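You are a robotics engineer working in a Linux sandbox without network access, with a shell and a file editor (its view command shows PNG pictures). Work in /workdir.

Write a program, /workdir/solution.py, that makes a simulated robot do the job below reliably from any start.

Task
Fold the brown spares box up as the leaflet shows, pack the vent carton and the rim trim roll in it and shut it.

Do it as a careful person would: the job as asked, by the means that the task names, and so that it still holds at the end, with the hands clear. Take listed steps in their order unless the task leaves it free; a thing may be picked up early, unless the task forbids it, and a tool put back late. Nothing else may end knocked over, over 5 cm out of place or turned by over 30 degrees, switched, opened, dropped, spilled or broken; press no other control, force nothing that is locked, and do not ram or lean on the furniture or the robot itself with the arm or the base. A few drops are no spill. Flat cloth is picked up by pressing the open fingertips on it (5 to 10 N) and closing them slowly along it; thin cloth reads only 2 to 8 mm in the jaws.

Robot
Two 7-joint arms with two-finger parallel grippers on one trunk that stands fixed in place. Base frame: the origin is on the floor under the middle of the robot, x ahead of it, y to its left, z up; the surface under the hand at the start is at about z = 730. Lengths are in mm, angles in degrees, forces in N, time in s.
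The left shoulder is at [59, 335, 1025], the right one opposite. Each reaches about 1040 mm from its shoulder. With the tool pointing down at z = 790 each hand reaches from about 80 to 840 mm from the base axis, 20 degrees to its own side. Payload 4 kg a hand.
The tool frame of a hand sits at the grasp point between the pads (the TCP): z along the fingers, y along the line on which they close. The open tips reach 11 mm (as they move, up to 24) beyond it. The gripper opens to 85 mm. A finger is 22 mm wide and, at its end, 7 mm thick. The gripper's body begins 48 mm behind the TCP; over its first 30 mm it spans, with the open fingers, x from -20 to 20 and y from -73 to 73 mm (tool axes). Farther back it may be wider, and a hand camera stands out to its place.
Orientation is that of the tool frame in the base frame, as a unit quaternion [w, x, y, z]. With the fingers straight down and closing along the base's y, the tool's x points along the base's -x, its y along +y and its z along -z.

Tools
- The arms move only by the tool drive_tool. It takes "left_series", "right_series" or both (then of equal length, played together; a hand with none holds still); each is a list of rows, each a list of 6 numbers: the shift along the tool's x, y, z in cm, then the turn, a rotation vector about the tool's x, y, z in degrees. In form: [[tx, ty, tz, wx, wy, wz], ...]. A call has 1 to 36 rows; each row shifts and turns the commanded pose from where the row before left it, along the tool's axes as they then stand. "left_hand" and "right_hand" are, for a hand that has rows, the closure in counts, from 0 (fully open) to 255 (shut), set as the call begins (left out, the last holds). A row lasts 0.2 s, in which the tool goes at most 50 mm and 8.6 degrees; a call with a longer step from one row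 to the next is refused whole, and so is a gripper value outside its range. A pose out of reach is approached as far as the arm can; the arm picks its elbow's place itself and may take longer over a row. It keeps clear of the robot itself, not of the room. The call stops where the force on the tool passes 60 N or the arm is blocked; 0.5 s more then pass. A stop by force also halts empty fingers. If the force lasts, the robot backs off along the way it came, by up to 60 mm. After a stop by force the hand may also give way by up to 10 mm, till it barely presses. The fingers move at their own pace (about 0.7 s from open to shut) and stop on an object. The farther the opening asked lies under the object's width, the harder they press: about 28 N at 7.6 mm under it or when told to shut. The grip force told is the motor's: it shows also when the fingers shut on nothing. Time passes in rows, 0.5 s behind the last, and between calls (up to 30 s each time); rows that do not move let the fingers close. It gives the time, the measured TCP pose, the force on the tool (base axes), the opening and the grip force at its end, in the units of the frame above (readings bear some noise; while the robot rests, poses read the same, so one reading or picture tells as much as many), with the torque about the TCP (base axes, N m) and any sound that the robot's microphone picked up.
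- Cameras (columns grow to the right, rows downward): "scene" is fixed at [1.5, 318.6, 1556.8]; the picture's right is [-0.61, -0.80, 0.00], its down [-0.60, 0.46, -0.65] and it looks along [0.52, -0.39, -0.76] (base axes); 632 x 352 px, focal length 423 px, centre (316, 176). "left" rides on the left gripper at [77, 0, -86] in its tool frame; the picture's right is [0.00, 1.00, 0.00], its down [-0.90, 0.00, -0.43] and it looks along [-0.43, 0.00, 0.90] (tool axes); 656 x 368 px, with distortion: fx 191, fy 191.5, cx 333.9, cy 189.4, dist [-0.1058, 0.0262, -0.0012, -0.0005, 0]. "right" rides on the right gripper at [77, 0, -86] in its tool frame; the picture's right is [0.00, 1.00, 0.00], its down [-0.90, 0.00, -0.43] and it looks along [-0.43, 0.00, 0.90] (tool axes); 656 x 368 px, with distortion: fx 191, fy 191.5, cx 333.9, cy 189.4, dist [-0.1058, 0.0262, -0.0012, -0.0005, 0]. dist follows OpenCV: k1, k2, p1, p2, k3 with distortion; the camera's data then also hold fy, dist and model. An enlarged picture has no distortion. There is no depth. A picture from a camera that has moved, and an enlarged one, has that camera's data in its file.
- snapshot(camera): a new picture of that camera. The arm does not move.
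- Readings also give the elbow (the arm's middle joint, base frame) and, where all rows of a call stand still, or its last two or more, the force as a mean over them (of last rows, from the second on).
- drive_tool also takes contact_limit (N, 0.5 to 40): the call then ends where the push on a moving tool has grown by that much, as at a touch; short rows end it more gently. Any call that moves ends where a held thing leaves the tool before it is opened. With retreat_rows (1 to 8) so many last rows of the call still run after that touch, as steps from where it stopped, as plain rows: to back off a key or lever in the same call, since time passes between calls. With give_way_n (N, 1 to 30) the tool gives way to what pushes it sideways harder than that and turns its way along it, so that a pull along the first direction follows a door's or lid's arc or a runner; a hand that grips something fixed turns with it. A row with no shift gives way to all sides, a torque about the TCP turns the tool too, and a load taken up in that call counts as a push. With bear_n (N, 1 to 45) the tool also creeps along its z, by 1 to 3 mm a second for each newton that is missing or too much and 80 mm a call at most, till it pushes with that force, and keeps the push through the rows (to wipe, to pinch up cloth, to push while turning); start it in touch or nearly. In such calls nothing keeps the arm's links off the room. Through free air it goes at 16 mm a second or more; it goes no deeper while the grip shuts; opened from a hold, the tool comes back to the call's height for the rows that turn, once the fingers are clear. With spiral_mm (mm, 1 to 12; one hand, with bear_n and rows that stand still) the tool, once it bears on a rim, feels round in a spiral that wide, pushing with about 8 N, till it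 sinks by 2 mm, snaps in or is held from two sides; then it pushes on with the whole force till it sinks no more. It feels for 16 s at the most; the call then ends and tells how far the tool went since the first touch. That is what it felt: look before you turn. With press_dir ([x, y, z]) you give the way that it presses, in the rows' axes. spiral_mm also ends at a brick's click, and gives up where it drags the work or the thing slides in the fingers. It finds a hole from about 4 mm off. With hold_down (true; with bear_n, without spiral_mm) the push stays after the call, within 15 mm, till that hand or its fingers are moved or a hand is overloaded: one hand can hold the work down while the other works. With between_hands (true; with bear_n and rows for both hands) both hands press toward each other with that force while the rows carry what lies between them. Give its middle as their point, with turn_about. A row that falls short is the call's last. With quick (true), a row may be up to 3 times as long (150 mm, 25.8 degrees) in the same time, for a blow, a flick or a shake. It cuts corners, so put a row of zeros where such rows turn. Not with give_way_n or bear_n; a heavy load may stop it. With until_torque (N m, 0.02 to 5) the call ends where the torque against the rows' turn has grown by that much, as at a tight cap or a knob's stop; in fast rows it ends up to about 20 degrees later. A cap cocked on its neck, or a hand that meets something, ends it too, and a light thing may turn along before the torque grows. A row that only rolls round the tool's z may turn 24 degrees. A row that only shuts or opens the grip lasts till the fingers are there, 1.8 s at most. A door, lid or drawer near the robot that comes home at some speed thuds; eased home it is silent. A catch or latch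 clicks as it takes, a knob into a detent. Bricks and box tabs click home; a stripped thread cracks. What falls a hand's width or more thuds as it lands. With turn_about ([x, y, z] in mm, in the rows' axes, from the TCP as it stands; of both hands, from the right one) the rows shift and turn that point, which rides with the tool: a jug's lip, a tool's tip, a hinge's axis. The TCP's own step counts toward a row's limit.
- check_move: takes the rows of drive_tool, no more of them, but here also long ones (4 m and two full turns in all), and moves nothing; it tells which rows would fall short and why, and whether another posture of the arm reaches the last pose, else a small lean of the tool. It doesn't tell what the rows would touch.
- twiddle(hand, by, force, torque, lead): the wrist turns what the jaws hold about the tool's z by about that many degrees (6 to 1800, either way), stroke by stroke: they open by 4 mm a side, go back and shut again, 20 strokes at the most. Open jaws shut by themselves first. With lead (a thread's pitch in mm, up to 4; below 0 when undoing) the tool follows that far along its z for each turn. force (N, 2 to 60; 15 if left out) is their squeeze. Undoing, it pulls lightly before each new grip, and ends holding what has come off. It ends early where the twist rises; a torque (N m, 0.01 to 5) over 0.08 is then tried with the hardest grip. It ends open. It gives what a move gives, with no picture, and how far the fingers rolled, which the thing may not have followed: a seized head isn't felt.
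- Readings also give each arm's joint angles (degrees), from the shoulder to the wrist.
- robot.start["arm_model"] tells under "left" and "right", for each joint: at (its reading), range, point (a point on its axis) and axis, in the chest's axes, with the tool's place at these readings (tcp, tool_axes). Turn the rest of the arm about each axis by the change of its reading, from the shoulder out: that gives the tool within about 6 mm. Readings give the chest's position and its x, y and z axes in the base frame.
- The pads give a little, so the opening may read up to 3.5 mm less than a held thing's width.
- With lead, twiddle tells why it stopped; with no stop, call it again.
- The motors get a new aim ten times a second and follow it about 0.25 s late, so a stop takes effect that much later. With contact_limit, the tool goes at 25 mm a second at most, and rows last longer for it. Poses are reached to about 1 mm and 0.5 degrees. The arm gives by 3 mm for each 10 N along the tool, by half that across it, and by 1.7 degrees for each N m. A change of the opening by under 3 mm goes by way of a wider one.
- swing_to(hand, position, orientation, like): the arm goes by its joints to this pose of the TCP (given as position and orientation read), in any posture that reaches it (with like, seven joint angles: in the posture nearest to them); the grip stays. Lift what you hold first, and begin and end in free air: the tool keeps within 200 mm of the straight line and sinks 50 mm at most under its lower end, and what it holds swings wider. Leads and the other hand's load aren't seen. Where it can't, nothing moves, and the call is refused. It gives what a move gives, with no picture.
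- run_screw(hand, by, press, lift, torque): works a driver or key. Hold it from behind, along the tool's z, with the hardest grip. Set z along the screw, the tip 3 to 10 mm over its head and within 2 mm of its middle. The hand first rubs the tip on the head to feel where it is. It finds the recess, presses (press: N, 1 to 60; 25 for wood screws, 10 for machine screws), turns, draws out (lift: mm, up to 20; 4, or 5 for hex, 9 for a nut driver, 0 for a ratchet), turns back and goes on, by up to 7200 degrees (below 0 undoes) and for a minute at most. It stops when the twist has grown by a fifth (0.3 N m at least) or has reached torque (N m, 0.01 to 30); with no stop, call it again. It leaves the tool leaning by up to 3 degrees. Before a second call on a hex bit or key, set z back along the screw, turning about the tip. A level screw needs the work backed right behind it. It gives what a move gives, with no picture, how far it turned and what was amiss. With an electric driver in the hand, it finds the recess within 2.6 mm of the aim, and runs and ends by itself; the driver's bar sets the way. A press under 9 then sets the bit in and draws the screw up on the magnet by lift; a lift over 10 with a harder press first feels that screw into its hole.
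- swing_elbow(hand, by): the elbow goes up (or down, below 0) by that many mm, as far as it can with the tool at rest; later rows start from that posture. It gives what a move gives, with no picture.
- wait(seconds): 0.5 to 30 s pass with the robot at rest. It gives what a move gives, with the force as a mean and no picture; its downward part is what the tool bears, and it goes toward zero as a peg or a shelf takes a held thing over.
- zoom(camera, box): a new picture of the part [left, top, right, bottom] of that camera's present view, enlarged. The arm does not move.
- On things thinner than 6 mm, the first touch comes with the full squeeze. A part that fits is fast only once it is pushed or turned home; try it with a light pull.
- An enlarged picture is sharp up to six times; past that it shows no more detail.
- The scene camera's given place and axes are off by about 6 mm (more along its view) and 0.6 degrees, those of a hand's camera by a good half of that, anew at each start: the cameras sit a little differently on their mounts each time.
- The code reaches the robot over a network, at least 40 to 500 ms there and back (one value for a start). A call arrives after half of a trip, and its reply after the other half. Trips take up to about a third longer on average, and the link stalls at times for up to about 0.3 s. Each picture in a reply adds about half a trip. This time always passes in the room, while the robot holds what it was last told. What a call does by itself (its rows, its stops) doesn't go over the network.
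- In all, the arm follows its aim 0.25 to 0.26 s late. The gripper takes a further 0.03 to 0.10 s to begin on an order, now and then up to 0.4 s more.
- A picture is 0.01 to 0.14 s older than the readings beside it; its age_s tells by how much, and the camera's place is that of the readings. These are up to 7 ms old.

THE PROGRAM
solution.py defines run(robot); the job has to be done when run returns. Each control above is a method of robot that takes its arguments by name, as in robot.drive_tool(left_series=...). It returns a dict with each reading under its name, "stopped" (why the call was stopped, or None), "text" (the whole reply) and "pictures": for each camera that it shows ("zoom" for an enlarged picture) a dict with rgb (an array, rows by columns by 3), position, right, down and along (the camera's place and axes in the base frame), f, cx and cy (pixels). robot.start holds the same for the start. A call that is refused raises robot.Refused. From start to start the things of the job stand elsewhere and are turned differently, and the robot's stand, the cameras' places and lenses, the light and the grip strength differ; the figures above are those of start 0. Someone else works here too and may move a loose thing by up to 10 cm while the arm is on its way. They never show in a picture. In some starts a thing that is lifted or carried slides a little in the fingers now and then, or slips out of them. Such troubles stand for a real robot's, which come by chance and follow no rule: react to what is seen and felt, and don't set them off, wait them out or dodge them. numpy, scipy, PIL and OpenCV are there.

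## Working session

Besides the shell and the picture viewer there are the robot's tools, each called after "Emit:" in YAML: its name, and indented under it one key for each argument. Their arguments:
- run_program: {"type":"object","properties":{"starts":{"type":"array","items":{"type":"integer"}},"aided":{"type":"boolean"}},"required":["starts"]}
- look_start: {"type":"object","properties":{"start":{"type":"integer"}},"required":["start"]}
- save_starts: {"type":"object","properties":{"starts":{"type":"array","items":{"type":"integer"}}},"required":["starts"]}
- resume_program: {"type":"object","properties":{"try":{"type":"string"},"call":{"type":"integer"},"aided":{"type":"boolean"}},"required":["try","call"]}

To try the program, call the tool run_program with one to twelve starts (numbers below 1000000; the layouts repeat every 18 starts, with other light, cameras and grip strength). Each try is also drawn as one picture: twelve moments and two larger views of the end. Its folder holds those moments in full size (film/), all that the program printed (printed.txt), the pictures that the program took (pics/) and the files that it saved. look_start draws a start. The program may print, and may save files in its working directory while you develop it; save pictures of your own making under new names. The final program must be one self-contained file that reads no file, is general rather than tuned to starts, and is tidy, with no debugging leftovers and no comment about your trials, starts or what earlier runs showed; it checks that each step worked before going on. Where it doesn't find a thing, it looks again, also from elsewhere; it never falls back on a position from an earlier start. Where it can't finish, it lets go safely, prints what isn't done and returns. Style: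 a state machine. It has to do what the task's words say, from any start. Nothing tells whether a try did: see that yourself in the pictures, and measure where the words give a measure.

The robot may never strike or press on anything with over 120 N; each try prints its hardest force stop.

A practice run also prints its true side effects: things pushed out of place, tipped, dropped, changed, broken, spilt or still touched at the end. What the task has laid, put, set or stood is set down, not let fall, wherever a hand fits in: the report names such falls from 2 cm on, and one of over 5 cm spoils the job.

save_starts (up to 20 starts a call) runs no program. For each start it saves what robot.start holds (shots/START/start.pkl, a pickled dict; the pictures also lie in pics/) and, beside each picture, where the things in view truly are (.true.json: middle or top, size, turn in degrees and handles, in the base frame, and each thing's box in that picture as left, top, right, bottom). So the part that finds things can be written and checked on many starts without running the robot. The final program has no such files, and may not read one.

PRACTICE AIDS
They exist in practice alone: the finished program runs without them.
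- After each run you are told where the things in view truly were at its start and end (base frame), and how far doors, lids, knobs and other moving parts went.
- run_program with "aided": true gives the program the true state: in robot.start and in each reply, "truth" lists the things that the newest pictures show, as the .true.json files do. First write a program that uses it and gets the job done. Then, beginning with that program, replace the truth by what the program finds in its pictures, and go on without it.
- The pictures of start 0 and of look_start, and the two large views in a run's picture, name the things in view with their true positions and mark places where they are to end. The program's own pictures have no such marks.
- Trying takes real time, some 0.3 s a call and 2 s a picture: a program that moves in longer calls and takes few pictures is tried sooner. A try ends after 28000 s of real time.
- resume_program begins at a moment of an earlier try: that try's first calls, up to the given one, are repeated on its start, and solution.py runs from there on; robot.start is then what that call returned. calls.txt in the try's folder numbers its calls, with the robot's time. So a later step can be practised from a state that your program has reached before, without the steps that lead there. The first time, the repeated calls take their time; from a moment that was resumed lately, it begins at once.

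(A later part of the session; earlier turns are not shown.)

```bash
cd /workdir; cat dev/src/c_vision.py dev/src/d_motion.py
```

```text
# ---------------------------------------------------------------------------------------------
# Seeing
# ---------------------------------------------------------------------------------------------

TABLE_COLOUR = vec(112, 148, 130)
PLACE = dict(x=30.0, y=30.0, yaw=10.0)      # how far a fit may be expected to move a thing
FOUND, SURE = 0.5, 0.75                     # the share of a thing's outline that has to agree


class View:
    """A picture with its colours sorted. `mount` corrects the camera's given place: a shift, a turn
    in degrees, and the pixels by which the card's edge seems to lie too far out."""

    def __init__(self, picture, mount):
        self.picture = picture
        self.mount = mount
        self.axes = np.array([picture["right"], picture["down"], picture["along"]], float)
        rgb = cv2.GaussianBlur(np.asarray(picture["rgb"], np.float32), (0, 0), 0.7)
        green = (rgb[..., 1] > 1.15 * rgb[..., 0] + 3) & (rgb[..., 1] > rgb[..., 2])
        glare = rgb.min(axis=2) > 225
        if green.sum() > 500:
            rgb *= TABLE_COLOUR / np.median(rgb[green], axis=0)
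        self.green = rgb[..., 1]
        total = rgb.sum(axis=2) + 15
        warm = (rgb[..., 0] - rgb[..., 1]) / total
        yellow = (rgb[..., 1] - rgb[..., 2]) / total
        light = total / TABLE_COLOUR.sum()
        bright = np.maximum(light - 1.45, glare - 0.5) / 10
        # Each tone is above zero on things of that colour.
        self.tones = {
            "table": np.minimum(-0.04 - warm, yellow),
            "brown": np.minimum(warm + 0.025, yellow - 0.035),
            "blue": np.maximum(-0.02 - yellow, np.minimum(bright, 0.02 - yellow)),
            "black": np.minimum.reduce([warm + 0.045, 0.035 - yellow, yellow + 0.03, (0.95 - light) / 5])}
        labels, _ = ndimage.label(self.tones["black"] > 0)
        own_hand = np.isin(labels, labels[-1, labels.shape[1] // 4:-labels.shape[1] // 4]) & (labels > 0)
        self.masks = {colour: (tone > 0) & ~own_hand for colour, tone in self.tones.items()}
        # White counts as blue only where it is print or glare on something blue.
        labels, _ = ndimage.label(self.masks["blue"])
        share = np.bincount(labels.ravel(), (yellow < -0.07).ravel()) / np.bincount(labels.ravel())
        self.masks["blue"] &= share[labels] > 0.15
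        self.masks["black"] = ndimage.binary_fill_holes(self.masks["black"]) & ~self.masks["blue"]

    @property
    def eye(self):
        return self.picture["position"] + self.mount[:3] @ self.axes

    def project(self, points):
        """The pixels at which the points show; far off the picture for those out of sight."""
        picture = self.picture
        axes = Rotation.from_rotvec(np.radians(self.mount[3:6])).as_matrix() @ self.axes
        x, y, z = np.moveaxis((points - self.eye) @ axes.T, -1, 0)
        x, y = x / np.maximum(z, 1e-3), y / np.maximum(z, 1e-3)
        r2 = x * x + y * y
        k1, k2, p1, p2, k3 = picture.get("dist", np.zeros(5))
        gain = 1 + r2 * (k1 + r2 * (k2 + r2 * k3))
        u = (x * gain + 2 * p1 * x * y + p2 * (r2 + 2 * x * x)) * picture["f"] + picture["cx"]
        v = (y * gain + 2 * p2 * x * y + p1 * (r2 + 2 * y * y)) * picture.get("fy", picture["f"]) + picture["cy"]
        return np.where((r2 < 6)[..., None], np.stack([u, v], -1), -1e4)

    def background(self, colour):
        return (self.masks["table"] | self.masks["brown"]) & ~self.masks[colour]

    @staticmethod
    def sample(image, pixels, order=0):
        return ndimage.map_coordinates(image.astype(np.float32), [pixels[..., 1], pixels[..., 0]], order=order)

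    def likeness(self, colour):
        """1 where the picture shows that colour, -1 on its background, 0 on anything else."""
        return self.masks[colour] * 1.0 - self.background(colour)

    def silhouette(self, thing):
        mask = np.zeros(self.green.shape, np.uint8)
        pixels = np.round(self.project(thing.edges()[0])).astype(np.int32)
        for index in range(len(thing.slabs)):
            own = pixels[(thing.owners == index) & (pixels[:, 0] > -9000)]
            if len(own) > 2:
                cv2.fillConvexPoly(mask, cv2.convexHull(own), 1)
        return mask > 0

    def find_edges(self, thing, reach):
        """Looks across the thing's expected outline for the real one, so many pixels each way."""
        which, points, normals = thing.outline(self.eye, 5.0)
        pixels = self.project(points)
        along = self.project(points + thing.edges(which)[1]) - pixels
        across = along @ [[0, 1], [-1, 0]] / (np.linalg.norm(along, axis=1)[:, None] + 1e-9)
        across *= np.sign(np.sum(across * (self.project(points + normals) - pixels), axis=1))[:, None]
        steps = np.arange(-reach - 2, reach + 2.1, 0.5)
        lines = pixels[:, None] + steps[:, None] * across[:, None]
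        tone = self.sample(self.tones[thing.colour], lines, order=1)
        inside = self.sample(self.masks[thing.colour], lines) > 0
        outside = self.sample(self.background(thing.colour), lines) > 0
        before, after = tone[:, 4:-5], tone[:, 5:-4]
        crossing = (before > 0) & (after <= 0) & inside[:, :-9] & outside[:, 9:]
        offsets = np.where(crossing, steps[4:-5] + 0.5 * before / np.maximum(before - after, 1e-9), np.inf)
        offsets = offsets[np.arange(len(which)), np.abs(offsets).argmin(axis=1)]
        found = np.isfinite(offsets)
        plain = (inside | outside)[:, [0, -1]].all(axis=1)
        pixels, across = pixels[found] + offsets[found, None] * across[found], across[found]
        if thing.colour == "black":
            pixels = self.halfway(pixels, across)
        return which[found], pixels, across, np.sum(plain | found)

    def halfway(self, pixels, across):
        """In the blur at a dark thing's edge the background's hue prevails: brightness tells the edge better."""
        steps = np.arange(-1.5, 3.6, 0.5)
        light = self.sample(self.green, pixels[:, None] + steps[:, None] * across[:, None], order=1)
        dark = (light[:, -1:] - light) / np.maximum(light[:, -1:] - light[:, :1], 10)
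        return pixels + (steps[0] - 0.25 + 0.5 * np.clip(dark, 0, 1).sum(axis=1))[:, None] * across


def match(thing, views, margin, shifts=((0, 0),), yaws=(0,)):
    """How well the thing's outline suits the views (-1 to 1), for each of the turns and shifts."""
    centre = thing.frame.origin
    shifts = np.c_[shifts, np.zeros(len(shifts))][:, None] + centre
    scores = np.zeros((len(yaws), len(shifts)))
    for view in views:
        _, points, normals = thing.outline(view.eye, margin)
        likeness = view.likeness(thing.colour)
        every = max(1, len(points) * scores.size // 3000000)
        for sign in (1, -1) if len(points) else ():
            probes = (points - sign * margin * normals - centre)[::every]
            for row, yaw in zip(scores, yaws):
                row += sign * view.sample(likeness, view.project(shifts + probes @ turn(Z, yaw).T)).mean(axis=1)
    return scores / (2 * len(views))


def search(thing, views, span, step, yaws, allowed=None, count=1):
    """The likeliest states of the thing within span of where it was, the best first."""
    ticks = np.arange(-span, span + 1, step)
    shifts = np.stack(np.meshgrid(ticks, ticks), -1).reshape(-1, 2)
    if allowed:
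        shifts = shifts[allowed(shifts + thing.frame.origin[:2])]
    if not len(shifts):
        return []
    scores = match(thing, views, max(0.8 * step, 4.0), shifts, yaws)
    states = []
    for row in np.argsort(-scores.max(axis=1))[:count]:
        x, y = thing.frame.origin[:2] + shifts[scores[row].argmax()]
        states.append(dict(thing.state, x=x, y=y, yaw=wrap(thing.state["yaw"] + yaws[row])))
    return states


def fit(thing, views, spreads, mounts=()):
    """Fits the outline to the edges in the views. Free to change are the entries of the thing's state
    that have a spread, and the given camera mounts. Tells what share of the outline in sight agrees."""
    free = [(thing.state, key, thing.state[key], spread) for key, spread in spreads.items()]
    free += [(mount, i, 0.0, spread) for mount in mounts for i, spread in enumerate((4, 4, 8, 0.5, 0.5, 0.5, 0.5))]
    for reach in (7, 5, 3, 2.5, 2.5):
        edges = [view.find_edges(thing, reach) for view in views]

        def misses():
            points = thing.edges()[0]
            return np.concatenate([
                np.sum((pixels - view.project(points[which])) * across, axis=1) - view.mount[6]
                for view, (which, pixels, across, _) in zip(views, edges)])

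        miss = misses()
        if len(miss) < 12:
            return 0.0
        slopes = []
        for owner, key, _, spread in free:
            owner[key] += 0.01 * spread
            slopes.append((miss - misses()) / 0.01)
            owner[key] -= 0.01 * spread
        slopes = np.array(slopes)
        drift = np.array([(owner[key] - expected) / spread for owner, key, expected, spread in free])
        change = np.zeros(len(free))
        for _ in range(5):
            weighted = slopes / (1 + ((miss - change @ slopes) / (reach / 4)) ** 2)
            change = np.linalg.solve(weighted @ slopes.T + np.eye(len(free)), weighted @ miss - drift)
        for (owner, key, _, spread), amount in zip(free, change):
            owner[key] += amount * spread
    return np.sum(np.abs(misses()) < 1.5) / sum(edge[3] for edge in edges)


def locate(thing, views, spreads, span, step, yaws, allowed=None, mounts=()):
    """Finds the thing where it was or else within span of there. Tells what share of its outline agrees,
    or 0 if it is not found. The given camera mounts are fitted anew along with it."""
    def agreement(state):
        thing.state = dict(state)
        for mount in mounts:
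            mount[:] = 0
        return fit(thing, views, spreads, mounts)

    def sharpen(state):
        thing.state = state
        return search(thing, views, step, step / 4, np.arange(-8, 9, 2) if len(yaws) > 1 else yaws)[0]

    before = dict(thing.state)
    share = 0.0 if mounts else agreement(before)
    if share < SURE:
        thing.state = before
        guesses = [sharpen(state) for state in [before] + search(thing, views, span, step, yaws, allowed, count=5)]
        share = agreement(max(guesses, key=agreement))
    if share < FOUND:
        thing.state = before
        return 0.0
    return share


def read_hinges(thing, views, shapes):
    """Gives the thing that one of the shapes (hinge angles by name) which suits the views best,
    by its outline and by its area. It stays as expected where they can't tell."""
    expected = {name: thing.state[name] for name in shapes[0]}
    area = max(1, sum(view.silhouette(thing).sum() for view in views))

    def score(shape):
        thing.state.update(shape)
        cover = sum(view.likeness(thing.colour)[view.silhouette(thing)].sum() for view in views) / area
        return match(thing, views, 4.0)[0, 0] + cover - max(abs(shape[name] - expected[name]) for name in shape) / 2000

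    thing.state.update(max([expected, *shapes], key=score))


def angles_of(name, first, last, step):
    return [{name: float(angle)} for angle in range(first, last + 1, step)]


class TableMap:
    """The table seen from above: where its top is, and what other things stand on it."""

    CELL = 4.0
    CORNER = vec(100, -700)
    SIZE = (220, 350)

    def __init__(self, views, height):
        cells = np.moveaxis(np.indices(self.SIZE), 0, -1) * self.CELL + self.CORNER
        points = np.dstack([cells, np.full(self.SIZE, height)])
        bare = np.any([view.sample(view.masks["table"], view.project(points)) for view in views], axis=0)
        labels, _ = ndimage.label(ndimage.binary_opening(bare, iterations=2))
        areas = np.bincount(labels.ravel())
        self.bare = (labels > 0) & (areas[labels] > 1500)
        if not self.bare.any():
            raise Setback("the table is not in sight")
        self.top = self.fill(np.argwhere(self.bare))
        self.inside = ndimage.distance_transform_edt(np.pad(self.top, 1))[1:-1, 1:-1] * self.CELL
        self.inside -= ndimage.distance_transform_edt(~self.top) * self.CELL
        self.clear = None

    def fill(self, cells):
        hull = cv2.convexHull(np.round(cells[:, ::-1]).astype(np.int32))
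        return cv2.fillConvexPoly(np.zeros(self.SIZE, np.uint8), hull, 1) > 0

    def mark_obstacles(self, things):
        """Whatever hides the table, besides these things, is to be kept clear of."""
        blocked = self.top & ~self.bare
        for thing in things:
            for corners, rotation, shift in zip(thing.corners, *thing.placements()):
                footprint = self.fill(((corners @ rotation.T + shift)[:, :2] - self.CORNER) / self.CELL)
                blocked &= ndimage.distance_transform_edt(~footprint) * self.CELL > 12 + corners[:, 2].max()
        blocked = ndimage.binary_opening(blocked, iterations=4)
        self.clear = ndimage.distance_transform_edt(~blocked) * self.CELL if blocked.any() else self.inside * 0 + 500

    def block(self, spot):
        """Notes an obstacle that was felt rather than seen."""
        cells = np.moveaxis(np.indices(self.SIZE), 0, -1) * self.CELL + self.CORNER
        self.clear = np.minimum(self.clear, np.linalg.norm(cells - spot[:2], axis=-1))

    def read(self, image, points):
        cells = (np.asarray(points)[..., :2] - self.CORNER) / self.CELL
        return ndimage.map_coordinates(image, np.moveaxis(cells, -1, 0), order=1, mode="nearest")

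    def from_edge(self, points):
        return self.read(self.inside, points)

    def from_obstacles(self, points):
        return self.read(self.clear, points)


# ---------------------------------------------------------------------------------------------
# Hands
# ---------------------------------------------------------------------------------------------

# How a hand is held: the heading of its camera seen from above, and how far and toward which
# heading its wrist leans.
Stance = namedtuple("Stance", "camera lean toward", defaults=(0, 0))
UPRIGHT = Stance(180)
TIP = 24.0                  # from the TCP to the ends of the shut fingers
WRIST = 334.0               # from there back to the wrist
REACH = (275.0, 712.0)      # how near to and how far from its shoulder a wrist goes with ease
SHUT, OPEN = 0.0, 85.3


def tool_axes(pose):
    """A pose is the fingertips' place, the camera's heading and the wrist's lean along x and y."""
    lean = Rotation.from_rotvec(np.radians([-pose[5], pose[4], 0.0])).as_matrix()
    return lean @ turn(Z, pose[3]) * vec(1, -1, -1)


def tool_point(pose):
    return pose[:3] - TIP * tool_axes(pose)[:, 2]


class Hand:
    """One arm. Its fingertips are steered in the frame that the rig works in."""

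    POSTURE = (-17, 27, -60, 67, 23, 99, 143)       # elbow up and out
    JOINT_STIFFNESS = vec(1000, 1000, 1000, 1000, 480, 480, 480) * 1e3     # N mm per radian
    TOOL_GIVE = np.diag([0.14, 0.14, 0.31])         # mm per N

    def __init__(self, rig, side, start):
        self.rig = rig
        self.side = side
        self.outward = 1 if side == "left" else -1
        chest = np.array(start["chest axes"], float).T
        origin = np.array(start["chest position"], float)
        model = start["arm_model"][side]
        self.joint_zero = np.array(model["at"], float)
        self.joint_points = np.array(model["point"], float) @ chest.T + origin
        self.joint_axes = np.array(model["axis"], float) @ chest.T
        self.joint_axes /= np.linalg.norm(self.joint_axes, axis=1)[:, None]
        self.shoulder = self.joint_points[1]
        self.aim = self.measured()
        self.stance = UPRIGHT

    def reading(self, name):
        return np.array(self.rig.reply[f"{self.side}_{name}"], float)

    def wrap_camera(self, heading):
        """The same heading, within the range that the wrist turns through."""
        return wrap(heading, 135.0 if self.side == "left" else -135.0)

    def measured(self):
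        axes = Rotation.from_quat(np.roll(self.reading("orientation"), -1)).as_matrix()
        up = -axes[:, 2]
        lean = np.degrees(np.arccos(np.clip(up[2], -1, 1))) * up[:2] / max(np.hypot(*up[:2]), 1e-9)
        camera = tool_axes(np.r_[0, 0, 0, 0, lean]).T @ axes[:, 0]
        heading = self.wrap_camera(np.degrees(np.arctan2(-camera[1], camera[0])))
        return np.r_[self.reading("position") + TIP * axes[:, 2], heading, lean]

    @property
    def tip(self):
        return self.rig.frame.local(self.measured()[:3])

    @property
    def aimed_tip(self):
        return self.rig.frame.local(self.aim[:3])

    @property
    def force(self):
        return self.reading("force") @ self.rig.frame.axes

    @property
    def opening(self):
        return float(self.reading("gripper_width"))

    @property
    def holding(self):
        return self.opening > 1.5 and self.reading("grasp_force") > 5

    def strain(self, tips, stance, frame):
        """How far the wrist would be out of easy reach with the fingertips at these places (base frame)."""
        lean = stance.lean * np.array(cos_sin(frame.heading(stance.toward)))
        arm = tips - WRIST * tool_axes(np.r_[0, 0, 0, 0, lean])[:, 2] - self.shoulder
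        length = np.linalg.norm(arm, axis=-1, keepdims=True)
        level = np.maximum(np.sum(arm[..., :2] ** 2, axis=-1, keepdims=True), 1.0)
        return arm[..., :2] * length * (length - np.clip(length, *REACH)) / level

    def pose(self, tip, stance, frame=None):
        """The pose for that place and stance; the hand leans a little more where its reach asks for it."""
        frame = frame or self.rig.frame
        tip = frame.world(tip)
        relief = np.clip(-self.strain(tip, stance, frame) / WRIST, -0.3, 0.3)
        lean = stance.lean * np.array(cos_sin(frame.heading(stance.toward))) + np.degrees(relief)
        return np.r_[tip + 9 * np.linalg.norm(relief) * Z, self.wrap_camera(frame.heading(stance.camera)), lean]

    def compliance(self):
        """The matrix that tells how far a force on the fingertips bends the arm as it now stands."""
        rotation, shift, points, axes = np.eye(3), np.zeros(3), [], []
        for point, axis, angle in zip(self.joint_points, self.joint_axes,
                                      self.reading("joint angles") - self.joint_zero):
            points.append(rotation @ point + shift)
            axes.append(rotation @ axis)
            step = turn(axis, angle)
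            shift = shift + rotation @ (point - step @ point)
            rotation = rotation @ step
        pose = self.measured()
        at_tip = np.cross(axes, pose[:3] - np.array(points))
        at_tool = np.cross(axes, tool_point(pose) - np.array(points))
        tool = tool_axes(pose)
        give = at_tool.T @ (at_tip / self.JOINT_STIFFNESS[:, None]) + tool @ self.TOOL_GIVE @ tool.T
        return self.rig.frame.axes.T @ give @ self.rig.frame.axes

    def bend(self, force):
        """How far to aim beyond a contact to meet that force; no farther than the arm takes without stopping."""
        bend = self.compliance() @ force
        return bend * min(1.0, 33 / np.linalg.norm(bend))

    def path(self, *tips, stance=None):
        self.stance = stance or self.stance
        return [self.pose(tip, self.stance) for tip in tips]

    def move(self, *tips, stance=None, grip=None, **options):
        grips = {} if grip is None else {self: grip}
        return self.rig.drive({self: self.path(*tips, stance=stance)}, grips, **options)

    def sink(self, *tips, limit=6.0):
        """Goes where nothing should be in the way, gently enough to stop if something is.
        The arm follows short rows more exactly than long ones."""
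        if self.move(*tips, touch=limit, step=5):
            raise Setback(f"the {self.side} hand met something")

    def slide(self, tip, opening, step=4):
        """Moves along what is between the fingers. The robot takes that for a slip and stops, so it goes on."""
        for _ in range(3):
            with suppress(Slipped):
                self.move(tip, tip, grip=opening, step=step)
                return

    def lift_off(self, height):
        """The path that takes the load off the fingertips without dragging them, and then rises."""
        tip = self.measured()[:3]
        return [np.r_[tip + rise * Z, self.aim[3:]] for rise in (3, max(3, height - self.tip[2]))]

    def grip(self, opening):
        self.rig.drive({self: [self.aim] * 2}, {self: opening})

    def raise_elbow(self):
        stopped = self.rig.call("swing_elbow", hand=self.side, by=150)["stopped"]
        if stopped:
            raise Setback(stopped)

    def swing(self, pose, posture=None):
        """Goes by the joints. This also sets the hand's aim anew, which stops and loads leave a little off."""
        like = self.reading("joint angles") if posture is None else posture
        orientation = np.roll(Rotation.from_matrix(tool_axes(pose)).as_quat(), 1)
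        reply = self.rig.call("swing_to", hand=self.side, position=tool_point(pose).tolist(),
                              orientation=orientation.tolist(), like=[float(angle) for angle in like])
        if reply["stopped"]:
            raise Setback(reply["stopped"])
        self.aim = pose


class Rig:
    """The robot with its two hands and its latest readings."""

    def __init__(self, robot):
        self.robot = robot
        self.reply = robot.start
        self.sounds = ""
        self.frame = Frame(0, 0, TABLE_HEIGHT)
        self.left = Hand(self, "left", robot.start)
        self.right = Hand(self, "right", robot.start)
        self.hands = (self.left, self.right)

    def call(self, control, **arguments):
        try:
            reply = getattr(self.robot, control)(**arguments)
        except self.robot.Refused as refusal:
            raise Setback(f"{control} was refused: {refusal}") from refusal
        if "left_position" in reply:
            self.reply = reply
            self.sounds += str(reply.get("heard") or "")
            for hand in self.hands if reply["stopped"] else ():
                hand.aim = hand.measured()
        return reply

    def wait(self, seconds):
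        self.call("wait", seconds=float(seconds))

    @staticmethod
    def subdivide(start, waypoints, step):
        poses = []
        for goal in waypoints:
            shift = np.linalg.norm(goal[:3] - start[:3])
            angle = np.hypot(goal[3] - start[3], np.linalg.norm(goal[4:] - start[4:]))
            count = max(1, int(np.ceil(max(shift / step, angle / 7.0) - 1e-6)))
            poses += list(np.linspace(start, goal, count + 1)[1:])
            start = goal
        return poses

    @staticmethod
    def rows(poses):
        rows = []
        for start, goal in zip(poses, poses[1:]):
            axes = tool_axes(start)
            shift = (tool_point(goal) - tool_point(start)) @ axes / 10
            twist = Rotation.from_matrix(axes.T @ tool_axes(goal)).as_rotvec()
            rows.append(np.r_[shift, np.degrees(twist)].tolist())
        return rows

    def drive(self, paths, grips=None, step=40, touch=None):
        """Takes the hands along their paths. With touch, it tells whether so hard a touch ended the move."""
        paths = {hand: self.subdivide(hand.aim, path, step) for hand, path in paths.items()}
        length = max(map(len, paths.values()))
        for first in range(0, length, 36):
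            arguments = {"contact_limit": touch} if touch else {}
            for hand, path in paths.items():
                poses = [path[min(i, len(path) - 1)] for i in range(first, min(first + 36, length))]
                arguments[f"{hand.side}_series"] = self.rows([hand.aim] + poses)
                if grips and hand in grips:
                    arguments[f"{hand.side}_hand"] = round(np.interp(grips[hand], (SHUT, 42, OPEN), (255, 128, 0)))
                hand.aim = poses[-1]
            stopped = self.call("drive_tool", **arguments)["stopped"]
            if stopped and "left the tool" in stopped:
                raise Slipped(stopped)
            if stopped and touch:
                return True
            if stopped:
                raise Setback(stopped)
            for hand in paths:
                if np.linalg.norm(hand.measured()[:3] - hand.aim[:3]) > 12 + np.linalg.norm(hand.force):
                    hand.aim = hand.measured()
                    raise Setback(f"the {hand.side} hand fell short of its aim")
        return False
```

```bash
cd /workdir; cat dev/src/e_bench.py
```

```text
# ---------------------------------------------------------------------------------------------
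# Keeping track of the things and moving them about
# ---------------------------------------------------------------------------------------------

# The front hand works at the front wall's end of the box, the rear hand at the lid's end.
FRONT, REAR = 1, -1
HOME = {FRONT: vec(20, 130, 230), REAR: vec(20, -170, 230)}
PINNING = {FRONT: Stance(180, 30, 90), REAR: Stance(180, 30, 270)}
REACHING_IN = Stance(180, 42, 90)
LOCKING = Stance(0, 25, 285)
LENGTHWISE = Stance(270)
TUCKING = Stance(270, 10, 0)
ANCHORING = Stance(270, 84, 90)

# What a stage of the work needs of the box's place: the points that are hardest to reach,
# those that need the table under them and those that have to be clear of other things.
Needs = namedtuple("Needs", "reaches support room")
FINGER_ROOM = [(152, -22, 0), (-152, -22, 0), (140, -235, 0), (-140, -235, 0),
               (140, 120, 0), (-140, 120, 0), (0, 190, 0), (0, -335, 0)]
FOLDING = Needs(
    [(end, (sign * x, y, z), stance) for sign in (1, -1) for end, x, y, z, stance in (
        (REAR, 160, -22, 0, UPRIGHT), (REAR, 138, -92, 14, UPRIGHT), (FRONT, 138, 92, 14, UPRIGHT),
        (REAR, 146, -235, 0, UPRIGHT), (FRONT, 62, -205, 3, PINNING[FRONT]), (FRONT, 0, 50, 60, UPRIGHT))],
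    FINGER_ROOM, FINGER_ROOM + [(185, y, 0) for y in range(-260, 121, 76)])
SHUTTING = Needs(
    [(REAR, (18, 90, 110), TUCKING), (REAR, (10, -290, 120), LENGTHWISE), (FRONT, (-18, 74, 59), ANCHORING)],
    [(x, y, 0) for x in (-110, 110) for y in (-100, 100)], [(100, y, 0) for y in range(-300, 301, 75)])

# Places from which the left hand can look for an item that it has lost sight of.
LOOKOUTS = [(470, 200, 330), (380, 350, 300), (620, 300, 280), (400, 0, 300)]

# Points on an open hand: toward its camera, along its jaws and above its fingertips.
HAND_SHAPE = np.array([(along, sign * across, up) for sign in (1, -1) for along, across, up in (
    (11, 50, 13), (-11, 50, 13), (0, 60, 40), (20, 73, 72), (-20, 73, 72), (60, 16, 107), (99, 16, 107),
    (-55, 20, 114), (80, 47, 160))], float)


class Bench:
    """What is known of the table and the things on it, and the ways to shift them."""

    def __init__(self, robot):
        self.rig = Rig(robot)
        self.mounts = {hand: np.zeros(7) for hand in self.rig.hands}
        self.box = Thing("brown", blank_slabs(), 8.0)
        self.carton = Thing("blue", carton_slabs(), 4.0)
        self.roll = Thing("black", roll_slabs(), 5.0)
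        self.loose_items = [self.carton, self.roll]
        self.loose_hinges = set()
        self.shapes = []        # those that the box may have while a fold is unfinished
        self.height = TABLE_HEIGHT
        self.table = None
        self.place = None       # where the box is to lie
        self.hand = {}
        self.taken_from = None  # where the item in the hand came from

    # --- looking

    def views(self, *hands):
        return [View(self.rig.call("snapshot", camera=hand.side)["pictures"][hand.side], self.mounts[hand])
                for hand in hands or self.rig.hands]

    def survey(self, attempt):
        """Finds the table, the box and the items from high up, each attempt from another place."""
        rig = self.rig
        x, y = ((470, 200), (400, 260), (520, 150))[attempt % 3]
        rig.frame = Frame(0, 0, self.height)
        rig.drive({hand: [np.r_[hand.aim[:2], max(hand.aim[2], self.height + 350), hand.aim[3:]],
                          np.r_[420, hand.outward * np.clip(hand.outward * hand.aim[1], 120, 400),
                                self.height + 370, hand.aim[3:]]] for hand in rig.hands},
                  dict.fromkeys(rig.hands, SHUT))
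        for hand in rig.hands:
            hand.swing(hand.pose((x, y * hand.outward, 390), UPRIGHT), Hand.POSTURE)
        views = self.views()
        self.table = TableMap(views, self.height)
        self.box.state.update(x=450.0, y=-100.0, yaw=0.0, handed=1)
        if not locate(self.box, views, PLACE, 360, 18, np.arange(0, 360, 10), self.on_table, self.mounts.values()):
            raise Setback("the box is not to be seen")
        if abs(self.box.state["yaw"]) > 90:
            self.box.state.update(yaw=wrap(self.box.state["yaw"] + 180), handed=-1)
        for item in self.loose_items:
            item.state.update(x=450.0, y=100.0)
            if not self.locate_item(item, views, 450):
                raise Setback(f"the {item.name} is not to be seen")
        self.table.mark_obstacles([self.box] + self.loose_items)
        self.hand = dict(zip((FRONT, REAR), rig.hands[::self.box.state["handed"]]))
        self.place = self.choose_place(FOLDING)
        rig.frame = self.box.frame

    def on_table(self, points):
        return self.table.from_edge(points) > 0

    def locate_item(self, item, views, span):
        if item is self.roll:
            return locate(item, views, dict(x=30.0, y=30.0), span, 8, [0], self.on_table)
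        return locate(item, views, PLACE, span, 8, np.arange(0, 180, 15), self.on_table)

    def follow_box(self, views):
        """Brings the box's place up to date, and reads which of its possible shapes it has."""
        box, before, shapes, readings = self.box, self.box.state, self.shapes, []
        spreads = dict(PLACE, **dict.fromkeys(self.loose_hinges, 6.0))
        for guess in [{}, *shapes[:1], *shapes[-1:]]:
            box.state = dict(before, **guess)
            agreement = locate(box, views, spreads, 144, 12, np.arange(-30, 31, 6))
            if agreement and shapes:
                read_hinges(box, views, shapes)
                agreement = fit(box, views, dict(spreads, **dict.fromkeys(shapes[0], 6.0)))
            readings.append((agreement, box.state))
            if agreement > SURE:
                break
        agreement, box.state = max(readings, key=lambda reading: reading[0])
        if agreement < FOUND:
            box.state = before
            raise Setback("the box is not to be seen")
        self.rig.frame = box.frame

    def go_home(self, frame=None):
        rig = self.rig
        paths = {hand: [hand.pose(HOME[end], UPRIGHT, frame or self.place)] for end, hand in self.hand.items()}
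        if any(np.abs(path[0] - hand.aim).max() > 2 or hand.opening > 2 for hand, path in paths.items()):
            rig.drive(paths, dict.fromkeys(rig.hands, SHUT))
        for hand in rig.hands:
            hand.stance = UPRIGHT
            hand.swing(hand.aim)

    def look_round(self):
        self.go_home()
        views = self.views()
        self.follow_box(views)
        for item in self.loose_items:
            self.locate_item(item, views, 128)

    def check_place(self):
        """Looks whether the box lies at its place with nothing in the way."""
        self.look_round()
        if self.off_place() > 18 or any(self.in_the_way(item, [self.box.frame], 14) for item in self.loose_items):
            raise Misplaced("the things are not where the work needs them")

    def off_place(self):
        ends = [(0, 150, 0), (0, -250, 0)]
        return np.linalg.norm(self.box.frame.world(ends) - self.place.world(ends), axis=1).max()

    def feel_table(self):
        """Measures the table's height by a touch on the box's floor."""
        self.go_home()
        hand = self.hand[FRONT if self.box.state["y"] * self.box.state["handed"] > 0 else REAR]
        other = self.hand[REAR] if hand is self.hand[FRONT] else self.hand[FRONT]
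        self.follow_box(self.views())
        aside = self.rig.frame.world((0, 0, 230)) + 260 * other.outward * Y
        self.rig.drive({hand: hand.path((0, 0, 40), stance=UPRIGHT), other: other.path(self.rig.frame.local(aside))})
        if not hand.move((0, 0, -30), touch=4):
            raise Setback("the table was not felt")
        hand.move(hand.aimed_tip - 3 * Z)
        lowest = hand.measured()[2] - 9 * np.radians(np.linalg.norm(hand.aim[4:]))
        hand.move((0, 0, 80))
        spot = self.box.frame.origin
        self.follow_box(self.views(other))
        if np.abs(self.box.frame.local(spot)[:2]).max() > 60:
            raise Setback("the box was not under the finger")
        self.height = self.place.origin[2] = lowest - CARD
        for thing in [self.box] + self.loose_items:
            thing.state["z"] = self.height

    def calibrate(self):
        """Finds how the hand cameras sit on their mounts, from views of the blank with the wrists turned."""
        views, places = [], []
        for twist, shift in ((0, (0, 0, 0)), (90, (-40, -60, -50)), (180, (-80, -20, -30))):
            self.rig.drive({hand: [hand.pose(HOME[end] + shift, Stance(180 + end * twist), self.place)]
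                            for end, hand in self.hand.items()})
            views += self.views()
            self.follow_box(views[-2:])
            places.append(self.box.frame.origin)
        self.go_home()
        if np.ptp(places, axis=0).max() > 25:
            raise Setback("the box moved between the views")
        agreement = [fit(self.box, views, PLACE, self.mounts.values()) for _ in range(2)][-1]
        if agreement < 0.85:
            for mount in self.mounts.values():
                mount[:] = 0
            raise Setback("the views of the box do not agree")

    # --- planning

    def choose_place(self, needs):
        """The place for the box that the hands reach best, with room round it and few items to move."""
        handed, origin = self.box.state["handed"], self.box.frame.origin
        square = Frame(0, 0, 0, 0, handed)
        places = np.array([(x, y, self.height) for x in range(340, 640, 10) for y in range(-320, 321, 10)], float)

        def strain(reaches):
            return np.max([np.linalg.norm(self.hand[end].strain(places + square.world(tip), stance, square), axis=1)
                           for end, tip, stance in reaches], axis=0)

        support = self.table.from_edge(places[:, None] + square.world(needs.support)).min(axis=1)
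        room = self.table.from_obstacles(places[:, None] + square.world(needs.room)).min(axis=1)
        costs = ((strain(needs.reaches) / 25) ** 2 + 0.7 * (strain(SHUTTING.reaches) > 0)
                 + (np.maximum(12 - support, 0) / 8) ** 2 + (np.maximum(30 - room, 0) / 20) ** 2 + 50 * (room < 3)
                 + np.linalg.norm(places - origin, axis=1) / (200 if self.place else 500))
        if needs is SHUTTING and handed < 0:
            # Held level, the right hand keeps its elbow above the next bench only if it works well to the right.
            costs += np.maximum(places[:, 1] + 110, 0) / 10
        outline = square.world(self.box.frame.local(self.box.edges()[0]))[:, :2]
        taken = cKDTree(np.r_[outline, square.world(FINGER_ROOM)[:, :2]])
        for item in self.loose_items:
            gaps, _ = taken.query(item.edges()[0][::4, :2] - places[:, None, :2], distance_upper_bound=60)
            costs += (gaps.min(axis=1) < 25) + np.maximum(45 - gaps.min(axis=1), 0) / 150
        return Frame(*places[costs.argmin()], 0.0, handed)

    def box_way(self):
        """The frames through which the box goes from where it lies to its place."""
        here = self.box.frame
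        count = 2 + int(self.off_place() / 8)
        return [Frame(*origin, yaw, here.handed) for origin, yaw in
                zip(np.linspace(here.origin, self.place.origin, count), np.linspace(here.yaw, 0, count))]

    def ground_taken(self, frames):
        points = self.box.frame.local(self.box.edges()[0])
        return cKDTree(np.vstack([frame.world(points) for frame in frames] + [frames[-1].world(FINGER_ROOM)])[:, :2])

    def in_the_way(self, item, frames, margin):
        return self.ground_taken(frames).query(item.edges()[0][:, :2])[0].min() < margin

    def things_besides(self, item):
        """The edges of what stands up from the table, but for that item."""
        things = [thing for thing in (self.box, self.carton, self.roll) if thing is not item]
        points = np.vstack([thing.edges()[0] for thing in things])
        return points[points[:, 2] > self.height + 8]

    def hand_room(self, tips, heading, item):
        """The room round the open, upright hand at these places, when it is there for that item."""
        points = np.asarray(tips)[..., None, :] + HAND_SHAPE @ turn(Z, heading).T
        return np.minimum(cKDTree(self.things_besides(item)).query(points)[0],
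                          self.table.from_obstacles(points) + 0.15 * HAND_SHAPE[:, 2]).min(axis=-1)

    def item_room(self, places, yaw, item):
        """The room round the item if it lay at these places."""
        outline = item.edge_points[item.edge_points[:, 2] == 0] @ turn(Z, yaw).T
        taken = cKDTree(self.things_besides(item)[:, :2])
        return taken.query((places[:, None] + outline)[..., :2], distance_upper_bound=40)[0].min(axis=1)

    def widest_opening(self, item, heading):
        """How far the jaws can be open round the item without meeting its neighbours."""
        x, y, _ = ((self.things_besides(item) - item.frame.origin) @ turn(Z, heading)).T
        return 2 * np.min(np.abs(y[np.abs(x) < 16]) - 12, initial=OPEN / 2)

    def plan_grasp(self, item):
        """The camera's heading with which the left hand has most room to take the item, and the jaws' opening."""
        headings = np.arange(180, 450, 30) if item is self.roll else (item.state["yaw"] - 165) % 180 + vec(165, 345)
        heading = max(headings[headings < 455], key=lambda heading: (
            min(self.hand_room(item.frame.origin, heading, item), 25) + self.widest_opening(item, heading)
            - (heading - 180) / 40))
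        return heading, max(self.widest_opening(item, heading), item.width + 9)

    def parking_place(self, item, frames):
        places = np.array([(x, y, self.height) for x in range(220, 840, 10) for y in range(-100, 600, 10)], float)
        rim = places[:, None] + item.edge_points[::3]
        gaps = self.ground_taken(frames).query(rim[..., :2], distance_upper_bound=60)[0].min(axis=1)
        from_edge = self.table.from_edge(rim).min(axis=1)
        hand_room, item_room = self.hand_room(places, 180, item), self.item_room(places, 0, item)
        usable = ((gaps > 20) & (from_edge > 3) & (self.table.from_obstacles(places) > 45) & (hand_room > 10)
                  & (item_room > 12) & (places[:, 1] > self.place.origin[1]))
        for frame in frames:
            x, y, _ = frame.local(places).T
            usable &= (np.abs(x) > 140) | (y > 180) | (y < -320)
        if not usable.any():
            raise Setback(f"there is no room to put the {item.name} aside")
        costs = (np.linalg.norm(places - item.frame.origin, axis=1) + 4 * np.maximum(45 - gaps, 0)
                 + 5 * np.maximum(45 - from_edge, 0) + 10 * np.maximum(20 - hand_room, 0)
                 + 5 * np.maximum(35 - item_room, 0)
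                 + 5 * np.linalg.norm(self.rig.left.strain(places, UPRIGHT, Frame(0, 0, 0)), axis=1))
        return places[usable][costs[usable].argmin()]

    # --- moving things

    def arrange(self, needs):
        """Puts aside what is in the way and brings the box to the best place for the work."""
        self.look_round()
        self.place = self.choose_place(needs)
        for item in self.loose_items:
            if self.in_the_way(item, self.box_way(), 8) or self.in_the_way(item, [self.place], 18):
                spot = self.parking_place(item, self.box_way())
                self.pick_up(item)
                self.carry(item, [spot], 34)
                if not self.set_down(item, spot):
                    self.table.block(spot)
                    raise Setback(f"the {item.name} met something on its way down")
                self.look_round()
        for attempt in range(6):
            if self.off_place() < 8 + 2 * attempt:
                return
            if any(self.in_the_way(item, self.box_way()[1:], 3) for item in self.loose_items):
                raise Misplaced("an item is in the box's way")
            (self.pull_box if self.box.state["inner wall"] > 80 else self.drag_box)()
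            self.look_round()
        raise Setback("the box does not follow the fingers")

    def drag_box(self):
        """Slides the box with one finger pressed on its floor and one on its lid."""
        rig = self.rig
        spots = {self.hand[FRONT]: vec(0, 0, CARD), self.hand[REAR]: vec(0, -245, CARD)}
        rig.drive({hand: hand.path(spot + 90 * Z, stance=UPRIGHT) for hand, spot in spots.items()})
        if rig.drive({hand: hand.path(spot + 9 * Z) for hand, spot in spots.items()}, step=5, touch=6):
            raise Setback("a finger met something above the box")
        rig.drive({hand: hand.path(spot - hand.bend(10 * Z)) for hand, spot in spots.items()}, step=4)
        for leg in range(4):
            try:
                self.follow_box(self.views())
            except Setback:
                if leg:
                    break
            if self.off_place() < 6 or any(np.linalg.norm(hand.tip - spot) > 50 for hand, spot in spots.items()):
                break
            way, paths = self.box_way()[:18], {}
            pulls = {hand: hand.tip - way[-1].local(way[0].world(hand.tip)) for hand in spots}
            longest = max(5.0, *map(np.linalg.norm, pulls.values()))
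            for hand, pull in pulls.items():
                # A finger that the box turns about presses lightly, or it would act as a brake.
                press = 5 + 10 * np.linalg.norm(pull) / longest
                pull /= max(np.linalg.norm(pull), 5.0)
                tip = hand.tip + 3 * pull + hand.bend(press * (0.4 * pull - Z))
                paths[hand] = [hand.pose(tip, UPRIGHT, frame) for frame in way]
            rig.drive(paths)
            self.box.state.update(x=way[-1].origin[0], y=way[-1].origin[1], yaw=way[-1].yaw)
        rig.drive({hand: hand.lift_off(80) for hand in rig.hands})

    def pull_box(self):
        """Slides the box by its finished front wall."""
        hand, way = self.hand[FRONT], self.box_way()
        hold = vec(0, 78.3, 33)
        hand.move(hold + 40 * Z, stance=UPRIGHT, grip=40)
        self.follow_box(self.views())
        hand.move(hold + 30 * Z)
        hand.sink(hold)
        hand.grip(SHUT)
        if not 6 < hand.opening < 14:
            raise Setback("the front wall is not between the fingers")
        rear = self.hand[REAR]
        self.rig.drive({hand: [hand.pose(hold, UPRIGHT, frame) for frame in way],
                        rear: [rear.pose(HOME[REAR], UPRIGHT, frame) for frame in way]})
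        self.box.state.update(x=self.place.origin[0], y=self.place.origin[1], yaw=0.0)
        self.rig.frame = self.box.frame
        hand.grip(30)
        hand.move(hold + 60 * Z)

    def search_for(self, item):
        """Looks for the item from one place after another."""
        hand = self.rig.left
        for lookout in LOOKOUTS:
            self.rig.drive({hand: hand.lift_off(230) + hand.path(lookout, stance=UPRIGHT)})
            if self.locate_item(item, self.views(hand), 400):
                return
        raise Setback(f"the {item.name} is not to be seen")

    def hover_over(self, item):
        """Brings the open left hand close over the item, following it if it turns out to lie elsewhere."""
        rig, hand = self.rig, self.rig.left
        height = 220
        for _ in range(7):
            spot = rig.frame.local(item.frame.origin) * (1, 1, 0)
            heading, _ = self.plan_grasp(item)
            if hand.tip[2] < height - 10:
                rig.drive({hand: hand.lift_off(height)})
            hand.move(spot + height * Z, stance=Stance(heading), grip=OPEN)
            if not self.locate_item(item, self.views(hand), 128):
                self.search_for(item)
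                height = 220
                continue
            shift = np.linalg.norm((rig.frame.local(item.frame.origin) - spot)[:2])
            if height == 60 and shift < 5:
                return
            height = 60 if shift < 30 else 220
        raise Setback(f"the {item.name} does not lie still")

    def pick_up(self, item):
        """Takes the item in the left hand."""
        rig, hand = self.rig, self.rig.left
        rig.frame = Frame(0, 0, self.height)
        x, y, _ = self.box.frame.origin
        rig.right.move((x, min(y - 280, item.state["y"] - 300, -300), 260), stance=UPRIGHT)
        for _ in range(3):
            self.hover_over(item)
            spot = rig.frame.local(item.frame.origin) + 2 * Z
            hand.move(spot + 45 * Z, grip=self.plan_grasp(item)[1], step=5)
            if not hand.move(spot, touch=6, step=5):
                hand.grip(item.width - 12)
                if hand.holding and abs(hand.opening - item.width) < 7:
                    self.taken_from = spot
                    return
                hand.grip(item.width + 9)
        raise Setback(f"the {item.name} is not between the fingers")

    def carry(self, item, route, clearance, yaw=0.0):
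        """Carries the item along the route (base frame), so high above the table."""
        hand, up = self.rig.left, (clearance + 2) * Z
        self.rig.frame = Frame(0, 0, self.height)
        hand.move(hand.aimed_tip * (1, 1, 0) + up, step=20)
        hand.move(*(point * (1, 1, 0) + up for point in route), stance=Stance(180 + yaw), step=25)
        if not hand.holding or abs(hand.opening - item.width) > 12:
            raise Slipped(f"the {item.name} slipped from the fingers")

    def set_down(self, item, place, yaw=0.0):
        """Lowers the item until it stands, and lets go of it. Keeps it and says no if it is stopped too early."""
        hand = self.rig.left
        spot = place + (2 - self.height) * Z
        hand.move(spot - 5 * Z, touch=5)
        if hand.tip[2] > spot[2] + 16:
            return False
        hand.grip(item.width + 14)
        self.taken_from = None
        item.state.update(x=place[0], y=place[1], z=place[2], yaw=yaw)
        hand.move(spot + 70 * Z, step=20)
        hand.move(spot * (1, 1, 0) + 230 * Z)
        return True

    def let_go(self):
        """Puts an item in the hand back where it came from, opens what else is held and lifts both hands clear."""
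        rig, left = self.rig, self.rig.left
        rig.frame = Frame(0, 0, self.height)
        spot, self.taken_from = self.taken_from, None
        if spot is not None and left.holding:
            with suppress(Setback):
                rig.drive({left: left.lift_off(80) + left.path(spot + 80 * Z)}, step=25)
            with suppress(Setback):
                left.move(left.aimed_tip * (1, 1, 0) - 3 * Z, touch=5)
        middle = (left.tip[1] + rig.right.tip[1]) / 2
        for hand in sorted(rig.hands, key=lambda hand: -hand.tip[2]):
            with suppress(Setback):
                if hand.opening > 1.5:
                    hand.grip(min(hand.opening + 20, OPEN))
            with suppress(Setback):
                rig.drive({hand: hand.lift_off(130)}, step=25)
            x, y, z = hand.tip
            y += hand.outward * max(0.0, 150 - hand.outward * (y - middle))
            hand.move((x, y, max(z, 210)), stance=Stance(hand.aim[3]))
```

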